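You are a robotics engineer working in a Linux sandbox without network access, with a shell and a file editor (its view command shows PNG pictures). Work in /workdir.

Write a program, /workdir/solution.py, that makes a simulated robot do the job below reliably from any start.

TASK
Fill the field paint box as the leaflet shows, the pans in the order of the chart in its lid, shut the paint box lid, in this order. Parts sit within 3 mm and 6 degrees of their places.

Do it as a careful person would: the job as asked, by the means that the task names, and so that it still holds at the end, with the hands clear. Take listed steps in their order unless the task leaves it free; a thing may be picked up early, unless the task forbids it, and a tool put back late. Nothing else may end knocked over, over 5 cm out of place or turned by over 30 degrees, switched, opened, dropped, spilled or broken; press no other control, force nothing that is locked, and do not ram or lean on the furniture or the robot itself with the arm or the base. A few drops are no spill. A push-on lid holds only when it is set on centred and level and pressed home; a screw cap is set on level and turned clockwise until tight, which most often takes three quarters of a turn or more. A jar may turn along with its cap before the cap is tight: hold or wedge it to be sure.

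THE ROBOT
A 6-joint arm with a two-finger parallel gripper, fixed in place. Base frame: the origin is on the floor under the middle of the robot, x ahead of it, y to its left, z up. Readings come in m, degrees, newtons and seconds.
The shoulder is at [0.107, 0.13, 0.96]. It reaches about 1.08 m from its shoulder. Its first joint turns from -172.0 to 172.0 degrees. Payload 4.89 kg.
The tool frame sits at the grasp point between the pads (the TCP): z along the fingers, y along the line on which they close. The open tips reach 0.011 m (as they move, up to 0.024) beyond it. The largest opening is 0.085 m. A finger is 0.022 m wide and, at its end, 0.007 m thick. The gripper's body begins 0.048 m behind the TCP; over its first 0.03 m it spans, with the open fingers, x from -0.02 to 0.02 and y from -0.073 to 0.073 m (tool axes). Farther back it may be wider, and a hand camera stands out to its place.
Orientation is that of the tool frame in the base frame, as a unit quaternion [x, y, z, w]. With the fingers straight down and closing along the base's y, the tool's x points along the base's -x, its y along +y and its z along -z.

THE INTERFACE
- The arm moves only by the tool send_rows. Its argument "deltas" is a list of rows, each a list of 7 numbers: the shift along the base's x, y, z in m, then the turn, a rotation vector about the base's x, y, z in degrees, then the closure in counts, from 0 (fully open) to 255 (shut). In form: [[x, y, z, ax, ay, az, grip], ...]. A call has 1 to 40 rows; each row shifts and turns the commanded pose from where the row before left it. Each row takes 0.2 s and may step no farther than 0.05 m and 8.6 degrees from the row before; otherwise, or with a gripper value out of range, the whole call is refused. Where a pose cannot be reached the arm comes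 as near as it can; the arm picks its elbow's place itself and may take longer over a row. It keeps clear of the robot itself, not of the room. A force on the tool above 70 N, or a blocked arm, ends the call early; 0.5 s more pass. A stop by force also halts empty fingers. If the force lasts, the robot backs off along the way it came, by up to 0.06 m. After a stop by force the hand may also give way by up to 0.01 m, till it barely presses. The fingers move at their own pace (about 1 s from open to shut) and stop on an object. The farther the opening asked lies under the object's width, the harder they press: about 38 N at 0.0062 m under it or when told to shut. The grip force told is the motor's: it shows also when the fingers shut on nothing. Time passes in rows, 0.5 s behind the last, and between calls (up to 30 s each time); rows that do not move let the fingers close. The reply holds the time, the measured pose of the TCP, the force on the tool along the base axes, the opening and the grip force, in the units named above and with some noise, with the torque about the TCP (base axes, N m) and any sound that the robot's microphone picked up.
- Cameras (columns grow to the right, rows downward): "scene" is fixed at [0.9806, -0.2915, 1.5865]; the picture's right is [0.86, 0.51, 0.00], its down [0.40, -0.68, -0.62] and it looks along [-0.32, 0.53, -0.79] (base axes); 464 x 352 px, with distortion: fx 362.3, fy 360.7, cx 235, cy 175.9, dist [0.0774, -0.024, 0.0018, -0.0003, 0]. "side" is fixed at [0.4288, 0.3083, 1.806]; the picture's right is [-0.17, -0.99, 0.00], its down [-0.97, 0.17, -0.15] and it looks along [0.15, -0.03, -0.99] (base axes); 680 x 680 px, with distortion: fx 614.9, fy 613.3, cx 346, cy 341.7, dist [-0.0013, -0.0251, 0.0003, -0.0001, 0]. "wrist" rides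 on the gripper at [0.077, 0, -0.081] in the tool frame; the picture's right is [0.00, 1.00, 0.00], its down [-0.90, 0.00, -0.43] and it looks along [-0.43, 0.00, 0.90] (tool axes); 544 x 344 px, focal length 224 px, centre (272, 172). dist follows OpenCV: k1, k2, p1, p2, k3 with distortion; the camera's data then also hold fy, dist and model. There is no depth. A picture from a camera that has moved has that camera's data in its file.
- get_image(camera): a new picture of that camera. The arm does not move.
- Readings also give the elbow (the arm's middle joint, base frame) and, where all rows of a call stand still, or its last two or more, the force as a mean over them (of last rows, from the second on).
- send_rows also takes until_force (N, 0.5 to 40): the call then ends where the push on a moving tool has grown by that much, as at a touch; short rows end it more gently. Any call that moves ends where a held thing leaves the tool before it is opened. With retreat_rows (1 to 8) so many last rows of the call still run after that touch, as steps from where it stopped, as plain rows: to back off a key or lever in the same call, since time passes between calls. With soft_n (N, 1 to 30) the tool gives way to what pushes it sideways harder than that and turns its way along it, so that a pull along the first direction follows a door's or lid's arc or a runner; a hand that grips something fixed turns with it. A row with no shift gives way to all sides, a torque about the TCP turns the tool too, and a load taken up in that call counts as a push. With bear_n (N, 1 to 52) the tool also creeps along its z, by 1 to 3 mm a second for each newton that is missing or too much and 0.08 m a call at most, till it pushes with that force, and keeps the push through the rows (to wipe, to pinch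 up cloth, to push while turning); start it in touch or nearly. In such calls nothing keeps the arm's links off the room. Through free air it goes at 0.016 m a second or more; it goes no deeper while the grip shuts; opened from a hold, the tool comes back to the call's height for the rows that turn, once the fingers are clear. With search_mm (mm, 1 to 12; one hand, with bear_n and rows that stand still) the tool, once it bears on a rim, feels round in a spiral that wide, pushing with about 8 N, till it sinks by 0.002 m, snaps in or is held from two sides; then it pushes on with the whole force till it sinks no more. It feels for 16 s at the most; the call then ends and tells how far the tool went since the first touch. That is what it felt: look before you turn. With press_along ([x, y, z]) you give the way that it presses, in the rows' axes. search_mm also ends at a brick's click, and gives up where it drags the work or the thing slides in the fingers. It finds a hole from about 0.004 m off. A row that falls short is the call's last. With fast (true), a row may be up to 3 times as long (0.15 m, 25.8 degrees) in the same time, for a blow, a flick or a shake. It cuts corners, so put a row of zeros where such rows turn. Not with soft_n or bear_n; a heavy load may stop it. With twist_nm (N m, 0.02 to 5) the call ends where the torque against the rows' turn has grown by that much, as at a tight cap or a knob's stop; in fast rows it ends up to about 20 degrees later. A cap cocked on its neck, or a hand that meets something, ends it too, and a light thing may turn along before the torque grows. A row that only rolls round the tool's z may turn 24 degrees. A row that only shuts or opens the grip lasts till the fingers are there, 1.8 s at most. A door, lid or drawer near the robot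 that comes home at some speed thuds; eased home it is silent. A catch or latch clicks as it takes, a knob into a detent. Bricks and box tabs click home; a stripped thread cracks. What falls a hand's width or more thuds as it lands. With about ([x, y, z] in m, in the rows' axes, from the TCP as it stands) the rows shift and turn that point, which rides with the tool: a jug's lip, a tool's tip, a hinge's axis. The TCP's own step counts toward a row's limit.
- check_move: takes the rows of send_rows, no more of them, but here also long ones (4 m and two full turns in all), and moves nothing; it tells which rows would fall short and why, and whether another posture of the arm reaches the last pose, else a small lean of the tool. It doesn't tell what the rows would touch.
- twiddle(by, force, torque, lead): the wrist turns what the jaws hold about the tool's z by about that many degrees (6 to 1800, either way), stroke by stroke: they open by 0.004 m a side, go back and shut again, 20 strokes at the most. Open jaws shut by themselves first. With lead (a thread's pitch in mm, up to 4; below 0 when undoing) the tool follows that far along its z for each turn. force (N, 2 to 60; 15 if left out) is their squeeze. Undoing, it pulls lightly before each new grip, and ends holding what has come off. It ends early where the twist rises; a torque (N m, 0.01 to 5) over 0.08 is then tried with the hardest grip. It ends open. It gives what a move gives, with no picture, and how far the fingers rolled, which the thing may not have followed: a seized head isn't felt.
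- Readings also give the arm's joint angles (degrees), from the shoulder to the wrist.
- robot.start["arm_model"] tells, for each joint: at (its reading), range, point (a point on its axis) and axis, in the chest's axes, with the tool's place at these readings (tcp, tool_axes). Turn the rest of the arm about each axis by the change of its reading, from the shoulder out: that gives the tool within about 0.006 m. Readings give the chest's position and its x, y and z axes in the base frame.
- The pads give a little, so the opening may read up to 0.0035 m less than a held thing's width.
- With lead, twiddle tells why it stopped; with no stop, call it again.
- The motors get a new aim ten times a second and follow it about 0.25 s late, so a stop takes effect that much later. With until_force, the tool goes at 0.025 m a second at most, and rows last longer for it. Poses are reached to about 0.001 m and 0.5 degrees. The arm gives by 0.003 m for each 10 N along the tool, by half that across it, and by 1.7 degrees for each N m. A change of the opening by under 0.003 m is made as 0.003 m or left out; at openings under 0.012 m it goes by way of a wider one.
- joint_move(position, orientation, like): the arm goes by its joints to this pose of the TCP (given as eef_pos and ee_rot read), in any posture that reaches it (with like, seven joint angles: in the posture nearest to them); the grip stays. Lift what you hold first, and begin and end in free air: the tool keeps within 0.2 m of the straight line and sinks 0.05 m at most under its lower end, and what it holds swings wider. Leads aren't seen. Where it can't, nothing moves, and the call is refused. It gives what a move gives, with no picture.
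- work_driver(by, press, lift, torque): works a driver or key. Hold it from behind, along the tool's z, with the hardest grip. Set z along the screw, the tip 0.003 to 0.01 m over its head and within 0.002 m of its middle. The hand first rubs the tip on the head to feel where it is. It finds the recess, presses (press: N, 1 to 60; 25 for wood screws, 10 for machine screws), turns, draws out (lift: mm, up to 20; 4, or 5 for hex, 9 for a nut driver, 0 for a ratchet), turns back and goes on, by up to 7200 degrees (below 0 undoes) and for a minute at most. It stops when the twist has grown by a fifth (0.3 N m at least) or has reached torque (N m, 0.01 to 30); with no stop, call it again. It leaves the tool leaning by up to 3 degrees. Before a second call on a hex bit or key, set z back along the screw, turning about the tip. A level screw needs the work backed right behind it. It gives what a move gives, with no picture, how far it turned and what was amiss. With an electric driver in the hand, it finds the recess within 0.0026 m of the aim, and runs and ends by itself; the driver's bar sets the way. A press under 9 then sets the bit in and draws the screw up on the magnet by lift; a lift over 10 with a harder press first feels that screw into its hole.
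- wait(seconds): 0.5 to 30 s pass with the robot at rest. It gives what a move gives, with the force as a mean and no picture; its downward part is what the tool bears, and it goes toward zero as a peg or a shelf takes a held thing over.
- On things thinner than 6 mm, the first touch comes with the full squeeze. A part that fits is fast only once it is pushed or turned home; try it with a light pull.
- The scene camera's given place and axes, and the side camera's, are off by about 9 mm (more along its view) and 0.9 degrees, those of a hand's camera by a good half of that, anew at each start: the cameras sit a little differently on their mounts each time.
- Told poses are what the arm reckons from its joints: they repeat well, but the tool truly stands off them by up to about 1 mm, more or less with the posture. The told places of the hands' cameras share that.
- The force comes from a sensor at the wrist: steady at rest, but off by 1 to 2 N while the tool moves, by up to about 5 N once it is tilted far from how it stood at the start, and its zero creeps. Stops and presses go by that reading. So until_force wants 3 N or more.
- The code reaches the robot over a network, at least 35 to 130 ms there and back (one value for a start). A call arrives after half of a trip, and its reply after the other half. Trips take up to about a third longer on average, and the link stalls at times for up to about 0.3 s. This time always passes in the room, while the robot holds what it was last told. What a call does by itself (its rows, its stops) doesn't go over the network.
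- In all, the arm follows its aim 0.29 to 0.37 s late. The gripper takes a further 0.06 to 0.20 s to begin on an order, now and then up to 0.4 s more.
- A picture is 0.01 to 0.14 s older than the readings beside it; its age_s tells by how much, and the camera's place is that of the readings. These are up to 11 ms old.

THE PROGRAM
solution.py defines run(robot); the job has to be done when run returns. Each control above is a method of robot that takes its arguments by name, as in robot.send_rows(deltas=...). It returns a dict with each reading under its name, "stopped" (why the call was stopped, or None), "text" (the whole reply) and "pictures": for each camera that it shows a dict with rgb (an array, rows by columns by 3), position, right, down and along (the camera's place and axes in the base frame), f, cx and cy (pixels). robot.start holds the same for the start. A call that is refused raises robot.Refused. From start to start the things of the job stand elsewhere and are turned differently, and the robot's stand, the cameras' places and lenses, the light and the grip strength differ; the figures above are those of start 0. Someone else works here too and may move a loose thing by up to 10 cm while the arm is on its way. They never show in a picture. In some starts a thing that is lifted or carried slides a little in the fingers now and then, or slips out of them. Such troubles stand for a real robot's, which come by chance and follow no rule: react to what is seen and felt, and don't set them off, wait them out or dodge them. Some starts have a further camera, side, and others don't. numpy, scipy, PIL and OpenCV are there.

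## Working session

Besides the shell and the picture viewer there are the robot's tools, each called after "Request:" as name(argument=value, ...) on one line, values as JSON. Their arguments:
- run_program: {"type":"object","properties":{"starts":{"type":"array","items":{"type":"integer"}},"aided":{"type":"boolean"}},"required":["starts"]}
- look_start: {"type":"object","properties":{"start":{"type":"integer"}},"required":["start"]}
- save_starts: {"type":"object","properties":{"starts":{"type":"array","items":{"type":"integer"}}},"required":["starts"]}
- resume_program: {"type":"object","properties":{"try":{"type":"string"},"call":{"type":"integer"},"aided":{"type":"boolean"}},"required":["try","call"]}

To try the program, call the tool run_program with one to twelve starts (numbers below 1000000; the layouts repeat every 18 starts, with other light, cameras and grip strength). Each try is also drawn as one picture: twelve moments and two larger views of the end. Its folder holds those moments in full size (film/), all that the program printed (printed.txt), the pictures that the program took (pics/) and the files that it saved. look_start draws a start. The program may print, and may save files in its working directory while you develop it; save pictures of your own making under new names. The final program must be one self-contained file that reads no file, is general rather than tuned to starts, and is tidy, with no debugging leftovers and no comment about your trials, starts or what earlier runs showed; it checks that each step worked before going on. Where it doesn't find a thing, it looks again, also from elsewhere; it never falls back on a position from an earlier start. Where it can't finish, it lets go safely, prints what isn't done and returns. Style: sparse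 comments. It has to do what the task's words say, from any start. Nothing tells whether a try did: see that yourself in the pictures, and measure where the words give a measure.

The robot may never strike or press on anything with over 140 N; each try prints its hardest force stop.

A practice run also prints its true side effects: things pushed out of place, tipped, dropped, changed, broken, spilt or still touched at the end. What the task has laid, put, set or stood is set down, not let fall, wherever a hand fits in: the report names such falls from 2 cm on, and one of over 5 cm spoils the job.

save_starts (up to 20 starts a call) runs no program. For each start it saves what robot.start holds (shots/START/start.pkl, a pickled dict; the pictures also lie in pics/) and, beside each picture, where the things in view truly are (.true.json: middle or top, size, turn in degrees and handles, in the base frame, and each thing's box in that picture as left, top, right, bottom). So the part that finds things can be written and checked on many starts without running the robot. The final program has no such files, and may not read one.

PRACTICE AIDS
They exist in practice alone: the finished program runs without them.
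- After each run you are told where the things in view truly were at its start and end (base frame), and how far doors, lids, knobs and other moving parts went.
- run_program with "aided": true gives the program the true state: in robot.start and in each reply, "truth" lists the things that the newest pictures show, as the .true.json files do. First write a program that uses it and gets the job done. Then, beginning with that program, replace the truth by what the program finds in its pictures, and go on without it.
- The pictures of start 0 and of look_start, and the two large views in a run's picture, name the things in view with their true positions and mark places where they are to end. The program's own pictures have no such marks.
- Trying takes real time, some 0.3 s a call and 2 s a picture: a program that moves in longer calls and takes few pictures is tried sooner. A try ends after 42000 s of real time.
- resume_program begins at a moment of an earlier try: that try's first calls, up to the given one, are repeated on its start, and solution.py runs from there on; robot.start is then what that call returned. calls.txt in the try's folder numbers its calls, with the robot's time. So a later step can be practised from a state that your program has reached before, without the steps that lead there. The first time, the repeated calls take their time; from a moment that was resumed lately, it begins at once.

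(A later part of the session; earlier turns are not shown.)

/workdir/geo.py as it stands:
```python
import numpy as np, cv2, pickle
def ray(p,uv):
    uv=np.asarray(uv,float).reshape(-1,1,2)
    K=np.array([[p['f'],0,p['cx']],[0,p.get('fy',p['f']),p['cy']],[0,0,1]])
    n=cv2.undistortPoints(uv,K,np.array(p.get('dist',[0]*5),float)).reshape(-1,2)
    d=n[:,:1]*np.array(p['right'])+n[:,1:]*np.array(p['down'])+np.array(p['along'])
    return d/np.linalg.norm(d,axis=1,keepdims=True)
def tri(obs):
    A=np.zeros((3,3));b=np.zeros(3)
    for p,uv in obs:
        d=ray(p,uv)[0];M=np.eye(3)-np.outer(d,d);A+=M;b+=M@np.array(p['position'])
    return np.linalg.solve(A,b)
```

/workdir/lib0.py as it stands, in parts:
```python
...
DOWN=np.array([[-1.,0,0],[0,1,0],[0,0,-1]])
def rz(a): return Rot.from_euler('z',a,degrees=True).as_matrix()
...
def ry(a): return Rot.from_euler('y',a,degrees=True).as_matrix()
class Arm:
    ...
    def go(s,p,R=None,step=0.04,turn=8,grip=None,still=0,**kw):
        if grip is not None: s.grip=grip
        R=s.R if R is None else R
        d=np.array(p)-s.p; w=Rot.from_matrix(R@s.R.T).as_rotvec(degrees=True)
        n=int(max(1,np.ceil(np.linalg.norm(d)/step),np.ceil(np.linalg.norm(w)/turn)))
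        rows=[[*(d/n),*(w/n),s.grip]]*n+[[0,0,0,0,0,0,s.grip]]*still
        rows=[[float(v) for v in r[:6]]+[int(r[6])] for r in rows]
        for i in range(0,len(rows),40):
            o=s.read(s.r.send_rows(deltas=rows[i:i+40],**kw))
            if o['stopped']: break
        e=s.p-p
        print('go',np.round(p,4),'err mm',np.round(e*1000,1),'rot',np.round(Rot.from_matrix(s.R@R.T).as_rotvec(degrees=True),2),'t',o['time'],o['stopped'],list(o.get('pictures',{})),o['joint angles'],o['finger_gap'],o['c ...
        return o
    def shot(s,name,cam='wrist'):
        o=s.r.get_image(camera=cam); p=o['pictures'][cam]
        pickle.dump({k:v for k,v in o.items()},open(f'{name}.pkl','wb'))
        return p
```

```bash
cd /workdir; ls runs/002_start0 runs/002_start0/*/ | head -80; head -c 2500 runs/002_start0/printed.txt; head -5 runs/002_start0/calls.txt
cat > sheet.py <<'E'
import sys,pickle,cv2,numpy as np
def load(f):
    if f.endswith('.pkl'):
        o=pickle.load(open(f,'rb')); return list(o['pictures'].values())[0]['rgb'][:,:,::-1]
    return cv2.imread(f)
if __name__=='__main__':
    out,n,sc=sys.argv[1],int(sys.argv[2]),float(sys.argv[3])
    l=[]
    for f in sys.argv[4:]:
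        im=cv2.resize(load(f),None,fx=sc,fy=sc,interpolation=cv2.INTER_CUBIC if sc>1 else cv2.INTER_AREA)
        if l: im=cv2.resize(im,l[0].shape[1::-1])
        cv2.putText(im,f.split('/')[-1][:-4],(3,14),0,0.5,(0,255,255),1); l.append(im)
    while len(l)%n: l.append(np.zeros_like(l[0]))
    cv2.imwrite(out,np.vstack([np.hstack(l[i:i+n]) for i in range(0,len(l),n)]))
E

```

```text
runs/002_start0:
box.pkl
box2.pkl
brush.pkl
calls.txt
film
film.png
holder.pkl
holder2.pkl
leaf.pkl
leafM0.pkl
leafM1.pkl
leafM2.pkl
leafM3.pkl
leafT0.pkl
leafT1.pkl
leafT2.pkl
leafT3.pkl
over.pkl
pics
printed.txt
solution.py
up.pkl
up2.pkl
up3.pkl
up4.pkl
up5.pkl

runs/002_start0/film/:
00_0s.png
01_5s.png
02_5s.png
03_10s.png
04_15s.png
05_15s.png
06_22s.png
07_22s.png
08_28s.png
09_34s.png
10_34s.png
11_37s.png

runs/002_start0/pics/:
000_scene.json
000_scene.png
000_side.json
000_side.png
000_wrist.json
000_wrist.png
002_wrist.json
002_wrist.png
005_wrist.json
005_wrist.png
007_wrist.json
007_wrist.png
009_wrist.json
009_wrist.png
011_wrist.json
011_wrist.png
014_wrist.json
014_wrist.png
016_wrist.json
016_wrist.png
018_wrist.json
018_wrist.png
020_wrist.json
020_wrist.png
023_wrist.json
023_wrist.png
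025_wrist.json
025_wrist.png
027_wrist.json
027_wrist.png
030_wrist.json
030_wrist.png
032_wrist.json
032_wrist.png
034_wrist.json
034_wrist.png
037_wrist.json
go [0.6466 0.2082 1.119 ] err mm [-0.4  1.2 -0.2] rot [0.11 0.04 0.03] t 2.5 None [] [7.2, 15.8, 0.0, 75.3, 91.1, 90.0, -37.9] 0.0851 [0.3, -0.1, 0.3]
time: 2.5
eef_pos: [0.6462, 0.2094, 1.1188]
ee_rot: [-0.383, 0.924, 0.001, 0.0]
contact_force: [0.3, -0.1, 0.3]
mean force: [0.43, 0.37, 0.25]
ft_torque: [0.03, 0.04, 0.0]
finger_gap: 0.0851
finger_force: 0.1
joint angles: [7.2, 15.8, 0.0, 75.3, 91.1, 90.0, -37.9]
elbow: [0.174, 0.0219, 1.369]
joints allow a turn about the tool's z of: [210.0, -130.0]
chest position: [-0.0, 0.0002, 0.9601]
chest axes: [[1.0, 0.0, 0.0], [0.0, 1.0, 0.0], [0.0, 0.0, 1.0]]
go [0.8425 0.4323 1.0391] err mm [-0.3 -0.6 -0.2] rot [ 0.09  0.16 -0.03] t 5.3 None [] [17.1, 45.3, 0.0, 50.3, 117.9, 78.5, -25.6] 0.0851 [-0.2, -1.3, -0.3]
go [0.8354 0.6374 1.0191] err mm [  0.8 -31.4   2. ] rot [-0.11 -0.17 -0.22] t 7.4 None [] [28.5, 71.9, 0.0, 2.4, 98.5, 83.2, -15.0] 0.0851 [-0.1, -1.1, -0.6]
go [0.9061 0.5667 1.0191] err mm [-64.2  32.8   1.7] rot [ 0.18 -0.29 -0.19] t 8.4 None [] [27.9, 72.5, 0.0, 1.1, 98.0, 82.9, -15.5] 0.0851 [0.2, -1.0, -0.5]
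go [0.9768 0.496  1.0191] err mm [-127.3   96.2    1.3] rot [ 0.4  -0.59 -0.05] t 9.4 None [] [27.2, 72.2, 0.0, 2.0, 98.9, 82.6, -16.1] 0.0851 [-0.4, -1.1, -0.8]
go [1.0475 0.4253 1.0191] err mm [-189.9  156.9    0.6] rot [ 0.49 -0.8  -0.07] t 10.4 None [] [26.4, 72.7, 0.0, 1.1, 98.6, 82.3, -16.8] 0.0851 [-0.3, -1.0, 0.0]
go [1.0022 0.3799 0.9536] err mm [-138.8  192.8   62.7] rot [ 10.77 -10.91  -0.18] t 11.5 None [] [25.7, 72.8, 0.0, 1.3, 98.2, 82.0, -17.5] 0.0851 [0.0, -0.9, -0.3]
go [0.9315 0.4506 0.9536] err mm [-61.4 105.3  53.9] rot [ 9.73 -9.95 -0.06] t 12.5 None [] [24.7, 72.9, 0.0, 1.5, 97.0, 82.2, -18.7] 0.0851 [0.2, -1.2, -0.4]
go [0.8608 0.5214 0.9536] err mm [ 6.  28.2 44.4] rot [ 8.11 -8.48  0.01] t 13.5 None [] [24.6, 72.4, 0.0, 2.8, 95.8, 82.8, -19.0] 0.0851 [0.1, -1.1, 0.0]
go [0.7901 0.5921 0.9536] err mm [-0.3 -0.7 -0.2] rot [-0.18 -0.26 -0.04] t 15.4 None [] [30.2, 74.2, 0.0, 1.1, 85.2, 87.7, -14.6] 0.0851 [0.3, -0.5, 0.0]
go [0.7264 0.5284 1.0336] err mm [0.2 0.8 0.5] rot [0.15 0.12 0.11] t 17.4 None [] [28.5, 46.4, 0.0, 43.1, 99.0, 87.0, -16.2] 0.0851 [0.1, -0.1, -0.1]
go [0.5617 0.4627 1.019 ] err mm [ 0.3  0.2 -0. ] rot [-0.04  0.11 -0.08] t 19.6 None [] [31.3, 26.0, 0.0, 75.8, 101.7, 89.9, -13.6] 0.0851 [-0.1, -0.1, 0.1]
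go [0.5688 0.4698 0.839 ] err mm [ 0.3 -0.4 -0. ] rot [0.   0.   0.03] t 21.8 None [] [31.5, 36.8, 0.0, 87.2, 124.0, 90.0, -13.5] 0.0851 [0.2, 0.1, 0.1 2.5 s send_rows
2 2.6 s get_image
3 5.3 s send_rows
4 5.4 s get_image
5 7.4 s send_rows
```

```bash
cd /workdir; d=runs/002_start0; python3 sheet.py v/a.png 2 1.7 $d/{leaf,leafT0,leafT1,leafM1,leafM2,leafM3}.pkl;  python3 sheet.py v/b.png 2 1.7 $d/{over,holder,holder2,box,box2,brush}.pkl
```

```text
(no output)
```

View /workdir/v/a.png

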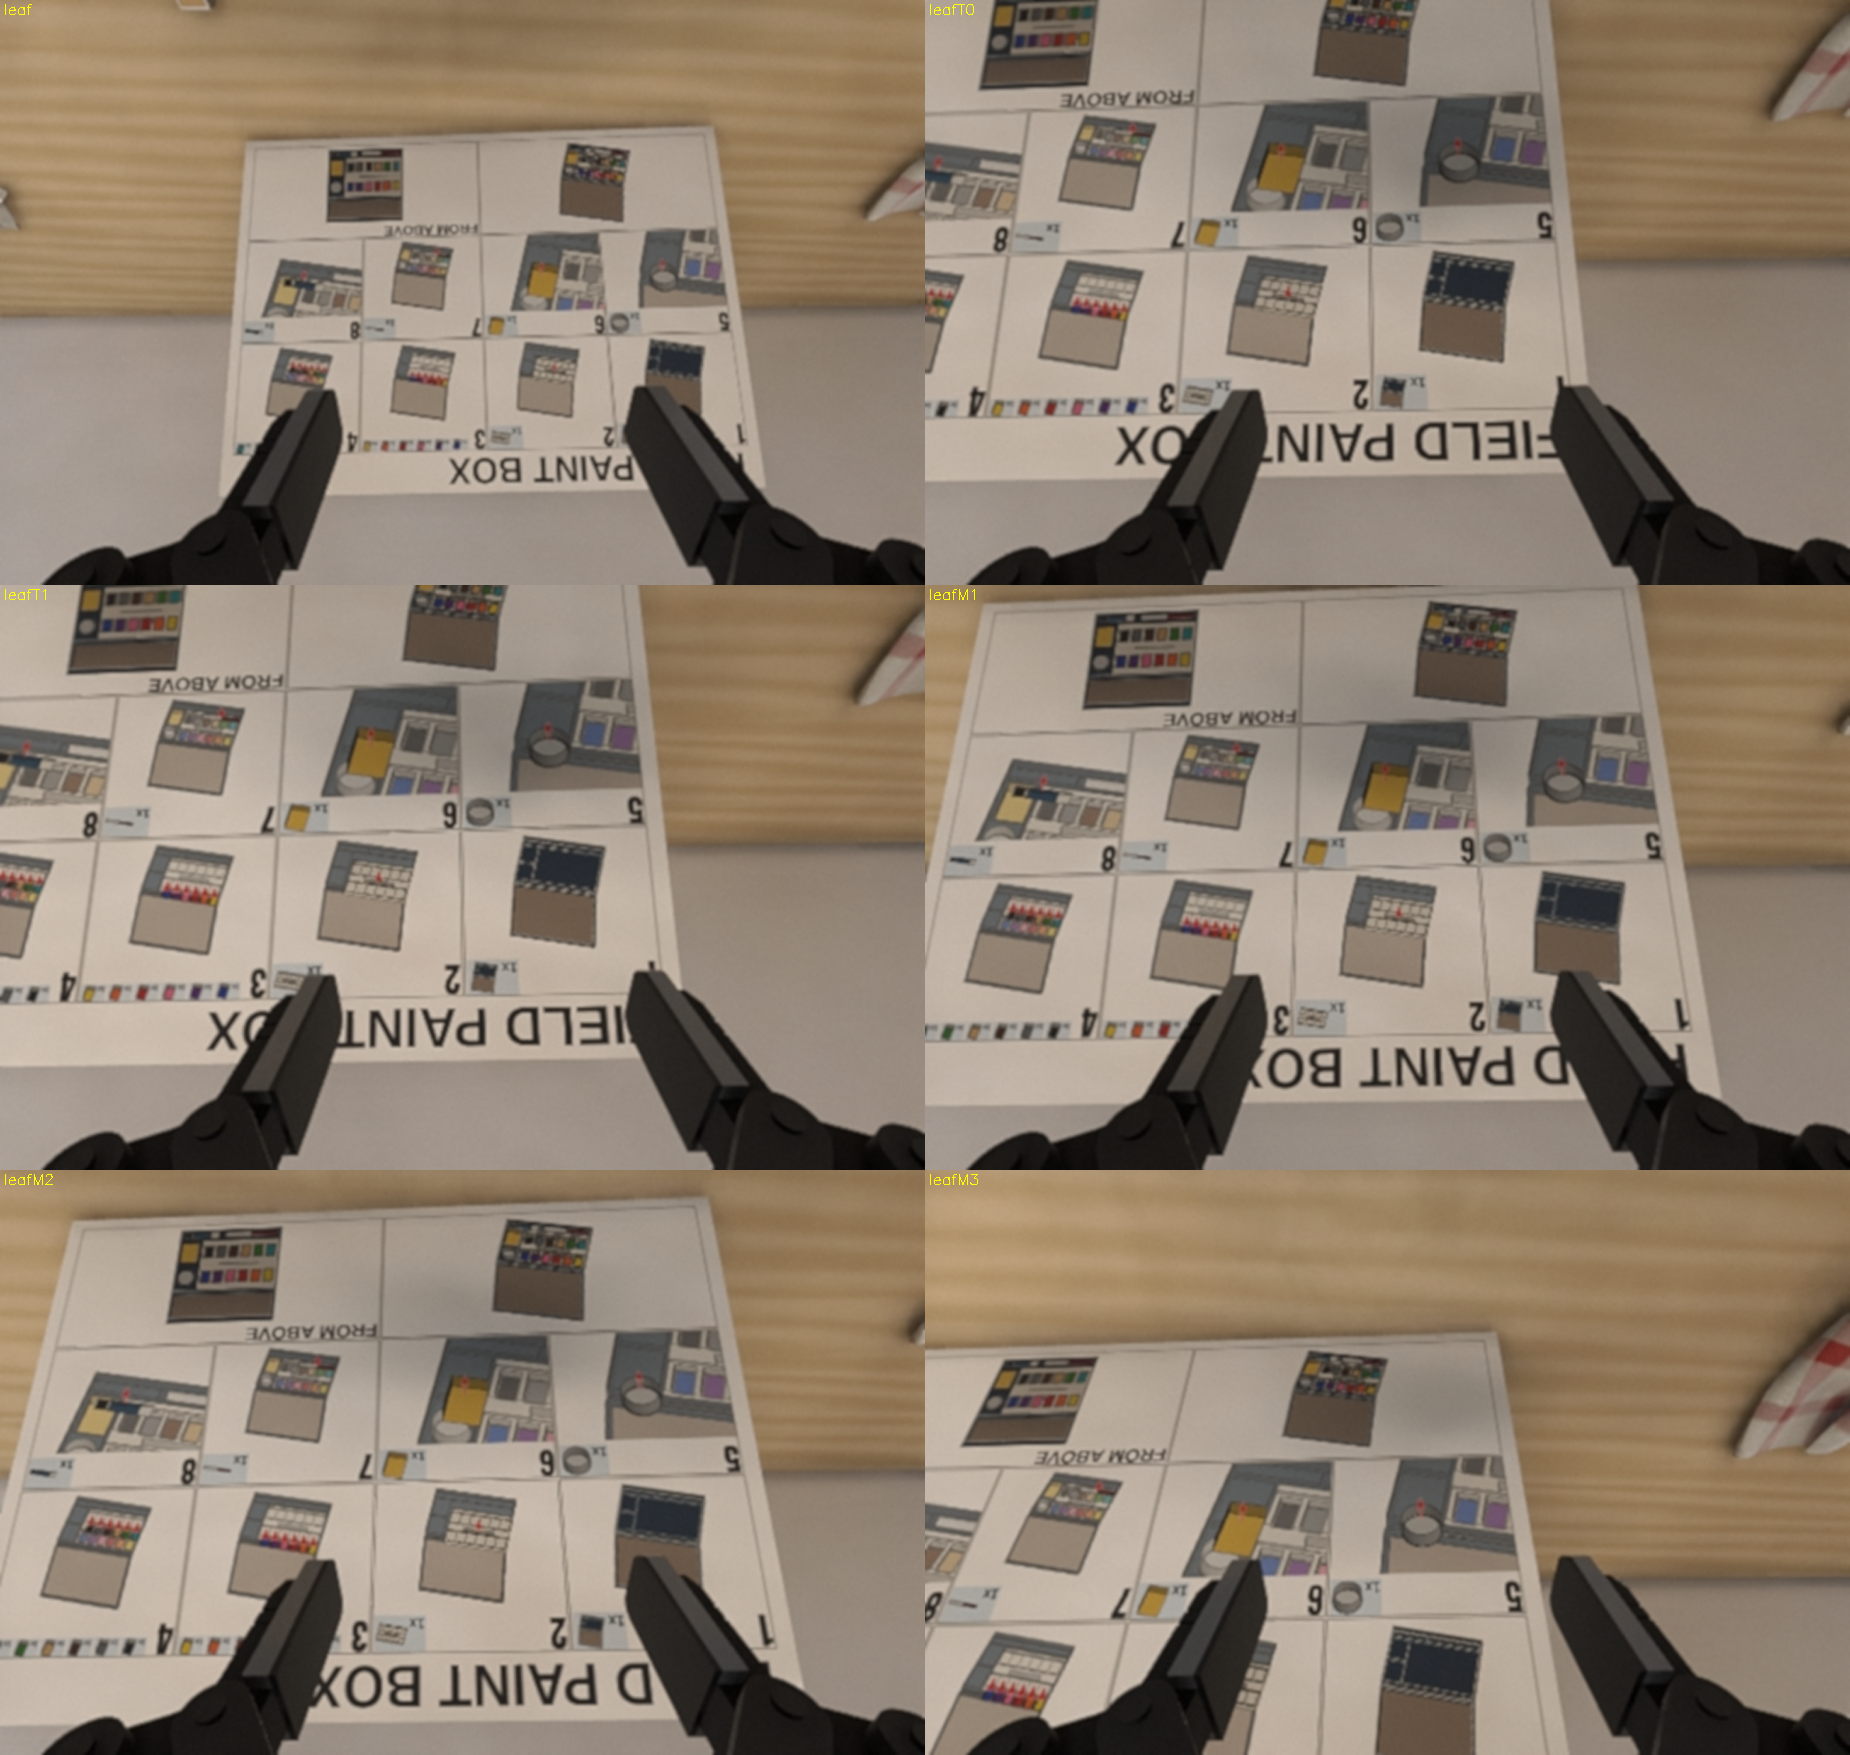

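View /workdir/v/b.png

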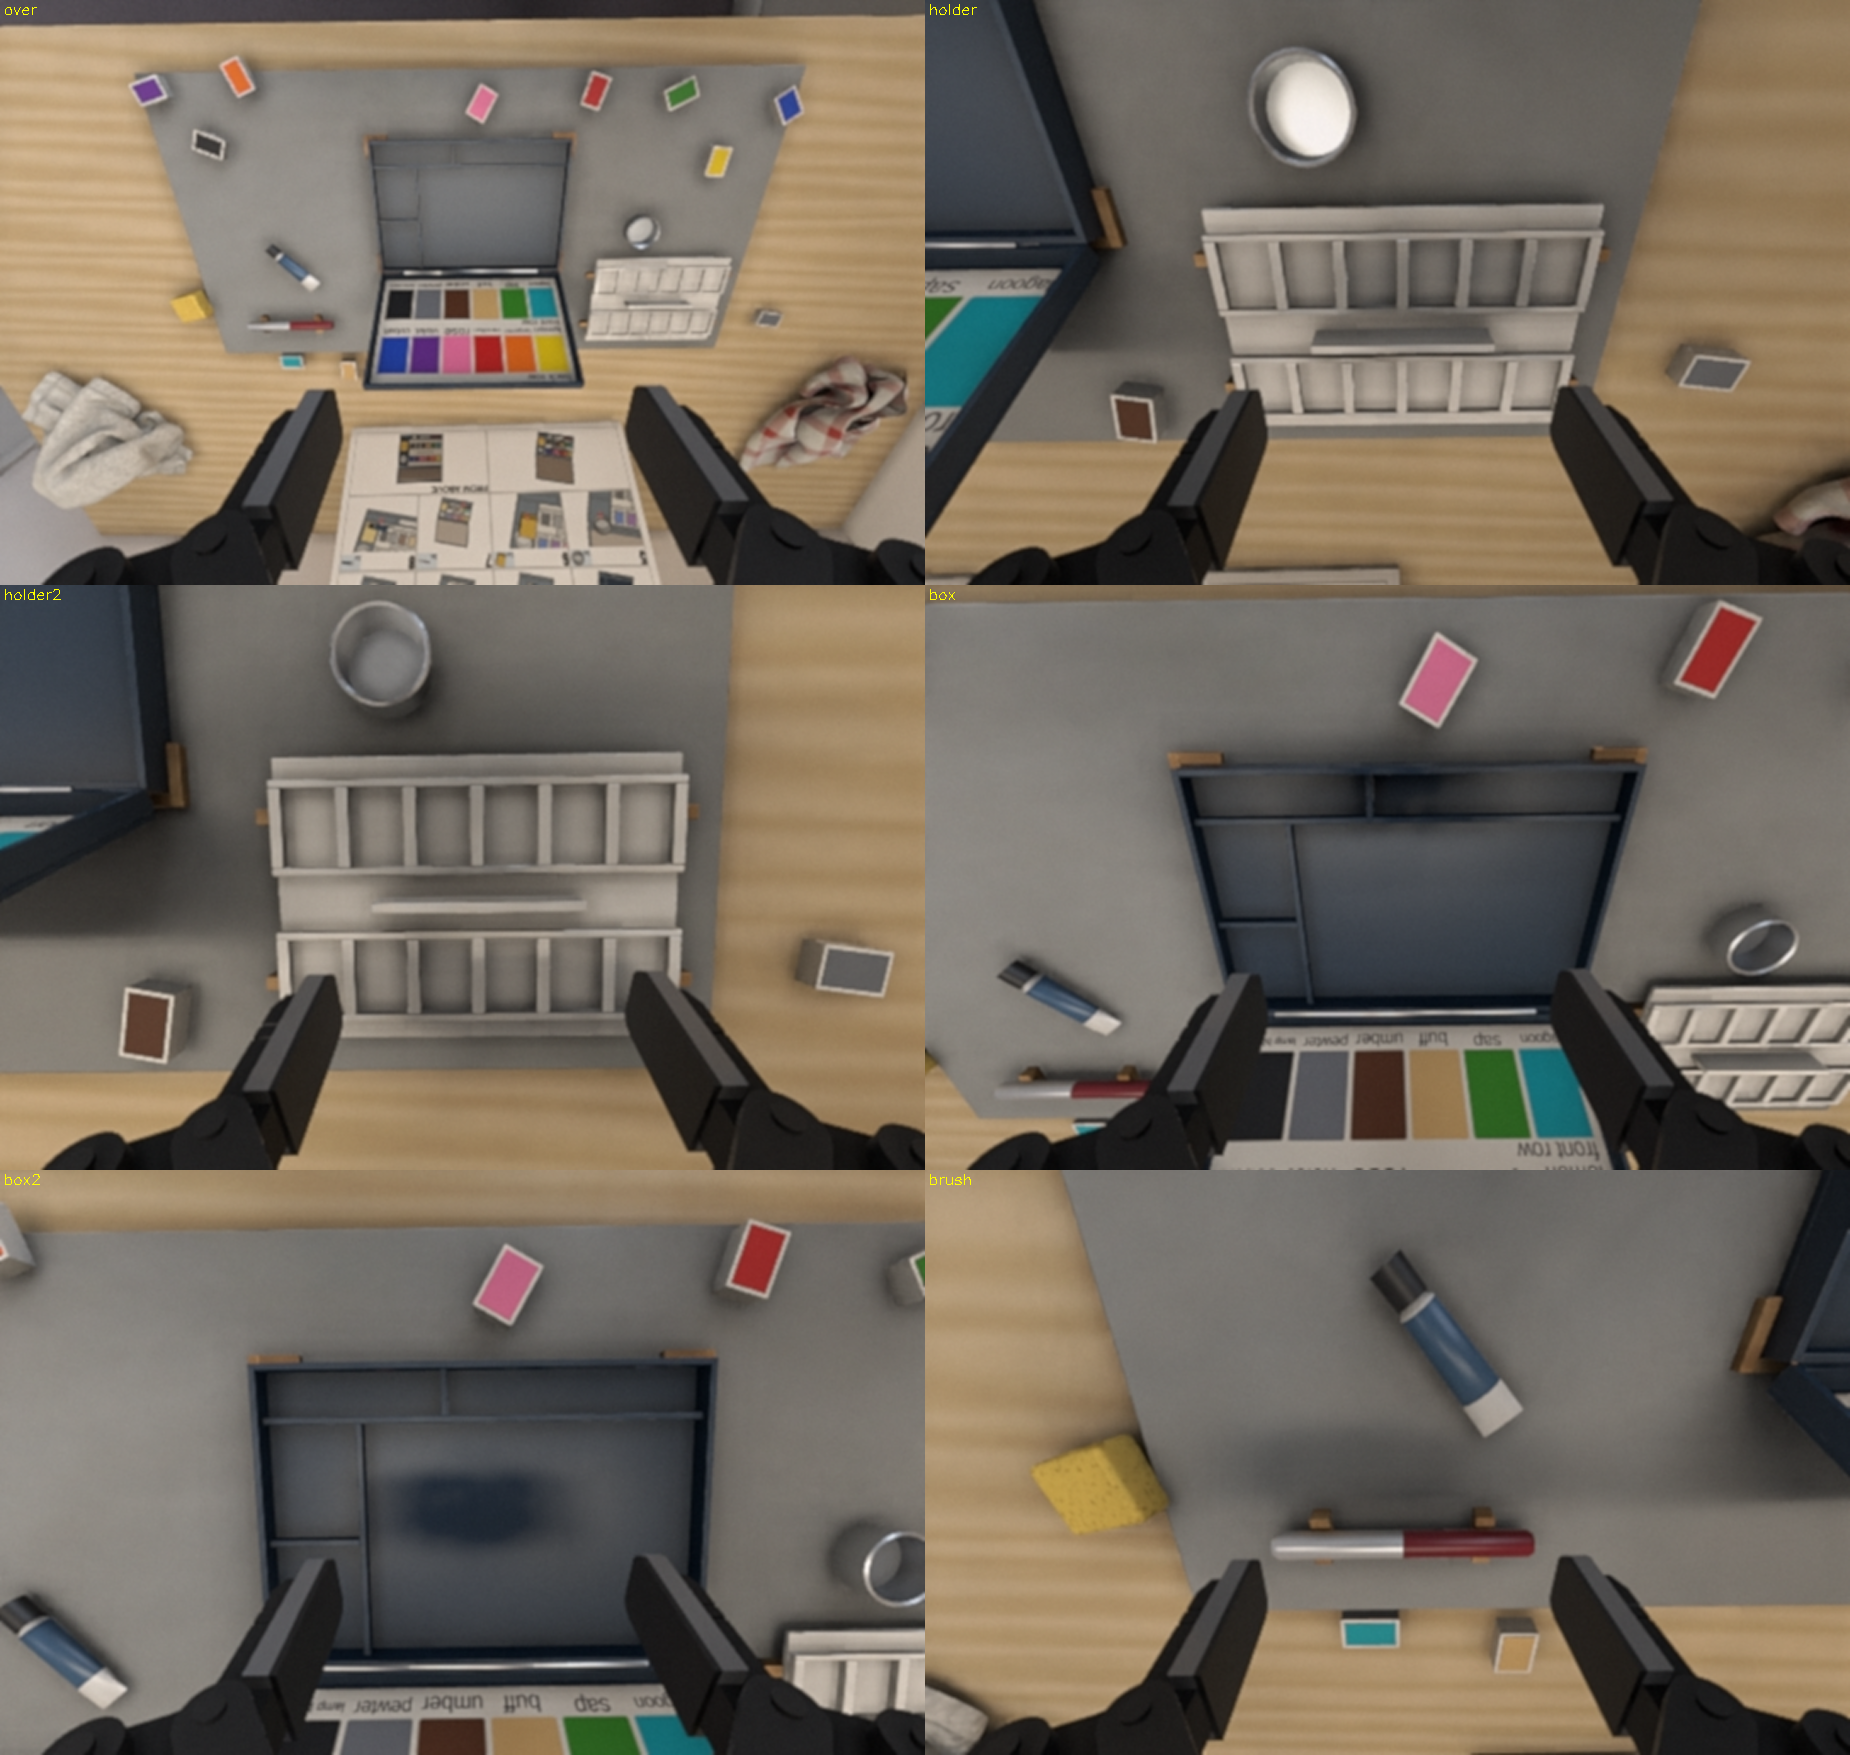

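```bash
cd /workdir; python3 -c "
from geo import *
d='runs/002_start0/'
L=lambda n:pickle.load(open(d+n+'.pkl','rb'))['pictures']['wrist']
a=np.radians(-45);R=np.array([[np.cos(a),np.sin(a),0],[-np.sin(a),np.cos(a),0],[0,0,1]])
def P(obs):
    p=tri([(L(n),(np.array(u)+0.5)/1.7-0.5) for n,u in obs]); return (R@(p-[0.578,0.479,0])).round(3)
print('above',P([('leaf',(366,185)),('leafM2',(225,105)),('over',(420,458))]))
print('persp',P([('leaf',(594,182)),('leafM2',(543,100)),('over',(555,458))]))
print('8',P([('leaf',(290,277)),('leafM2',(126,222))]))
print('7',P([('leaf',(437,252)),('leafM2',(318,190))]))
print('2',P([('leaf',(553,367)),('leafM2',(478,356))]))
"

```

```text
above [0.304 0.247 0.795]
persp [0.104 0.246 0.794]
8 [0.375 0.304 0.847]
7 [0.242 0.278 0.845]
2 [0.147 0.329 0.929]
```

```bash
cd /workdir; cat lib0.py > solution.py; cat >> solution.py <<'E'
def run(robot):
    a=Arm(robot)
    h=[t for t in robot.start['truth'] if t['name']=='pan holder'][0]
    T=rz(h['yaw']); O=np.array([*h['centre'][:2],0])
    def view(name,cam,yaw,pitch):
        R=T@rz(90+yaw)@ry(-pitch)@DOWN
        p=O+T@np.array(cam)-R@np.array([0.077,0,-0.081])
        o=a.go(p,R,still=2); a.shot(name); return o
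    view('leaf',(0.22,0.05,1.08),0,25)
    view('u1',(0.22,0.11,0.98),0,38)
    view('7',(0.24,0.165,0.92),0,40)
    view('8',(0.31,0.16,0.92),-15,45)
    view('above',(0.285,0.135,0.865),-8,38)
    view('above2',(0.287,0.136,0.868),-9,37)
    view('above3',(0.284,0.137,0.863),-7,39)
    view('persp',(0.12,0.135,0.865),0,38)
    view('u2',(0.12,0.11,1.05),0,38)
    view('u3',(0.0,-0.1,1.1),0,0)
    view('hside',(-0.25,-0.1,0.95),-60,20)
    view('hside2',(0.0,-0.23,0.82),0,35)
    view('u4',(0.1,-0.3,1.0),0,20)
    view('bside',(0.24,-0.36,0.86),0,35)
    view('u5',(0.1,-0.3,1.0),0,20)
    view('bside2',(-0.03,-0.12,0.88),-80,35)
    view('u6',(0.0,-0.2,1.1),0,0)
    view('brush',(0.42,-0.13,0.82),-10,30)
    view('u7',(0.4,-0.2,1.1),0,0)
    for g in (40,80,120,160,200,255):
        a.go(a.p,grip=g,still=5); a.shot(f'g{g}')
E
```

```text
(no output)
```

Request:
run_program(starts=[0], aided=true)

```text
start 0: the program ran to its end; ended at 60 s after 50 calls; force stops 0; side effects: none; picture: runs/003_start0/film.png
truly, at the start (base frame, m): pan holder middle [0.578, 0.479, 0.768], turned -45.0 degrees; paint pan middle [0.435, 0.383, 0.757], turned 130.0 degrees; paint pan middle [0.726, -0.029, 0.757], turned -24.0 degrees; paint pan middle [0.486, 0.233, 0.757], turned -62.0 degrees; paint pan middle [0.574, 0.16, 0.757], turned -75.0 degrees; paint pan middle [0.799, -0.086, 0.757], turned 61.0 degrees; paint pan middle [0.356, 0.385, 0.757], turned -9.0 degrees; paint pan middle [0.989, 0.202, 0.746], turned -135.0 degrees; paint pan middle [0.427, 0.297, 0.757], turned 72.0 degrees; paint pan middle [0.945, 0.269, 0.746], turned -46.0 degrees; paint pan middle [0.712, 0.416, 0.757], turned -56.0 degrees; paint pan middle [0.485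, 0.619, 0.746], turned 37.0 degrees; paint pan middle [0.803, -0.018, 0.757], turned -157.0 degrees; travel brush middle [0.931, 0.168, 0.762], turned -45.0 degrees; gouache tube middle [0.863, 0.123, 0.757], turned -96.0 degrees; small sponge middle [1.002, 0.061, 0.755], turned 62.0 degrees
truly, at the end (base frame, m): pan holder middle [0.578, 0.479, 0.768], turned -45.0 degrees; paint pan middle [0.435, 0.382, 0.757], turned 131.0 degrees; paint pan middle [0.726, -0.029, 0.757], turned -24.0 degrees; paint pan middle [0.487, 0.233, 0.757], turned -62.0 degrees; paint pan middle [0.574, 0.16, 0.757], turned -75.0 degrees; paint pan middle [0.799, -0.086, 0.757], turned 61.0 degrees; paint pan middle [0.357, 0.385, 0.757], turned -9.0 degrees; paint pan middle [0.989, 0.202, 0.746], turned -135.0 degrees; paint pan middle [0.427, 0.297, 0.757], turned 72.0 degrees; paint pan middle [0.945, 0.269, 0.746], turned -46.0 degrees; paint pan middle [0.712, 0.416, 0.757], turned -56.0 degrees; paint pan middle [0.485, 0.619, 0.746], turned 37.0 degrees; paint pan middle [0.803, -0.018, 0.757], turned -157.0 degrees; travel brush middle [0.931, 0.168, 0.762], turned -45.0 degrees; gouache tube middle [0.864, 0.123, 0.757], turned -96.0 degrees; small sponge middle [1.002, 0.06, 0.755], turned 62.0 degrees
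t 18.3 None [] [24.5, 47.8, 0.0, 54.1, 138.3, 77.8, -16.5] 0.0851 [0.3, -1.9, -1.1]
go [0.5617 0.4627 1.019 ] err mm [-0.3 -0.3 -0.2] rot [ 0.06  0.15 -0.08] t 20.9 None [] [31.3, 25.9, 0.0, 76.0, 101.9, 89.9, -13.6] 0.0851 [0.2, 0.2, 0.1]
go [0.4272 0.5592 0.9002] err mm [-0.2  0.7  0.4] rot [ 0.08 -0.   -0.04] t 23.7 None [] [51.8, 29.3, 0.0, 94.2, 131.8, 108.3, 65.5] 0.0851 [1.4, 0.1, 0.5]
go [0.4928 0.3938 0.7978] err mm [-0.4 -1.3  0.1] rot [ 0.15 -0.2  -0.23] t 26.5 None [] [23.9, 32.9, 0.0, 130.9, 197.1, 78.1, -17.4] 0.0851 [0.2, -1.5, -0.5]
go [0.5073 0.2669 0.9502] err mm [ 0.1  0.8 -0.4] rot [0.09 0.07 0.39] t 28.7 None [] [10.5, 1.6, 0.0, 125.4, 143.6, 78.7, -33.2] 0.0851 [-0.1, -1.0, -0.2]
go [0.5706 0.1322 0.8378] err mm [ 0.1 -0.6  0.7] rot [-0.06  0.22 -0.11] t 30.9 None [] [-14.2, 19.0, 0.0, 137.0, 175.7, 60.7, -53.8] 0.0851 [0.0, -1.7, -0.8]
go [0.5073 0.2669 0.9502] err mm [-0.4  0.1 -0. ] rot [-0.26 -0.2   0.21] t 33.1 None [] [10.6, 1.5, 0.0, 125.6, 143.9, 79.0, -33.0] 0.0851 [0.3, -1.1, -0.3]
go [0.5617 0.3525 0.8578] err mm [ 0.7  0.6 -0.6] rot [ 0.15 -0.32  0.17] t 36.5 None [] [34.8, 30.0, 0.0, 109.4, 153.5, 122.6, 65.5] 0.0851 [2.5, 1.1, 0.7]
go [0.491 0.392 1.019] err mm [-0.6 -0.6  0.3] rot [-0.11 -0.04 -0.33] t 39.9 None [] [29.0, 12.4, 0.0, 94.4, 106.8, 90.1, -15.7] 0.0851 [0.3, -0.6, 0.0]
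go [0.8709 0.1516 0.7884] err mm [ 0.9  0.4 -0.4] rot [-0.07  0.22  0.05] t 43.7 None [] [-4.1, 51.0, 0.0, 82.6, 157.5, 71.6, -35.3] 0.0851 [0.1, -1.4, 0.2]
go [0.7739 0.1092 1.019 ] err mm [-0.7  0.3 -0.3] rot [ 0.19 -0.17  0.03] t 46.3 None [] [-2.0, 31.4, 0.0, 67.8, 99.2, 89.9, -47.1] 0.0851 [0.2, 0.5, -0.1]
go [0.7732 0.1095 1.0187] err mm [0.  0.1 0. ] rot [0. 0. 0.] t 48.7 None [] [-2.0, 31.4, 0.0, 67.7, 99.2, 89.9, -47.1] 0.0724 [0.1, 0.5, -0.1]
go [0.7732 0.1096 1.0187] err mm [0. 0. 0.] rot [0. 0. 0.] t 51.0 None [] [-2.0, 31.4, 0.0, 67.7, 99.2, 89.9, -47.1] 0.0583 [0.0, 0.6, -0.1]
go [0.7732 0.1096 1.0187] err mm [0. 0. 0.] rot [0. 0. 0.] t 53.5 None [] [-2.0, 31.4, 0.0, 67.7, 99.2, 89.9, -47.1] 0.0451 [0.2, 0.6, -0.1]
go [0.7732 0.1096 1.0187] err mm [0. 0. 0.] rot [0. 0. 0.] t 55.7 None [] [-2.0, 31.4, 0.0, 67.7, 99.2, 89.9, -47.1] 0.0323 [0.2, 0.7, -0.1]
go [0.7732 0.1096 1.0187] err mm [0. 0. 0.] rot [0. 0. 0.] t 57.9 None [] [-2.0, 31.4, 0.0, 67.7, 99.2, 89.9, -47.1] 0.0185 [-0.1, 0.8, 0.0]
go [0.7732 0.1096 1.0187] err mm [0. 0. 0.] rot [0. 0. 0.] t 60.3 None [] [-2.0, 31.4, 0.0, 67.7, 99.2, 89.9, -47.1] 0.0 [-0.1, 0.5, -0.1]
```

```bash
cd /workdir; d=runs/003_start0; python3 - <<'E'
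from sheet import *
d='runs/003_start0/'
l=[cv2.resize(load(d+n+'.pkl')[::-1,::-1][100:344,150:394],None,fx=3.2,fy=3.2,interpolation=cv2.INTER_LANCZOS4) for n in ['above','persp','7','8']]
cv2.imwrite('v/a.png',np.vstack([np.hstack(l[:2]),np.hstack(l[2:])]))
E
python3 sheet.py v/b.png 2 1.6 $d/{hside,hside2,bside,bside2,brush,g200}.pkl
```

```text
(no output)
```

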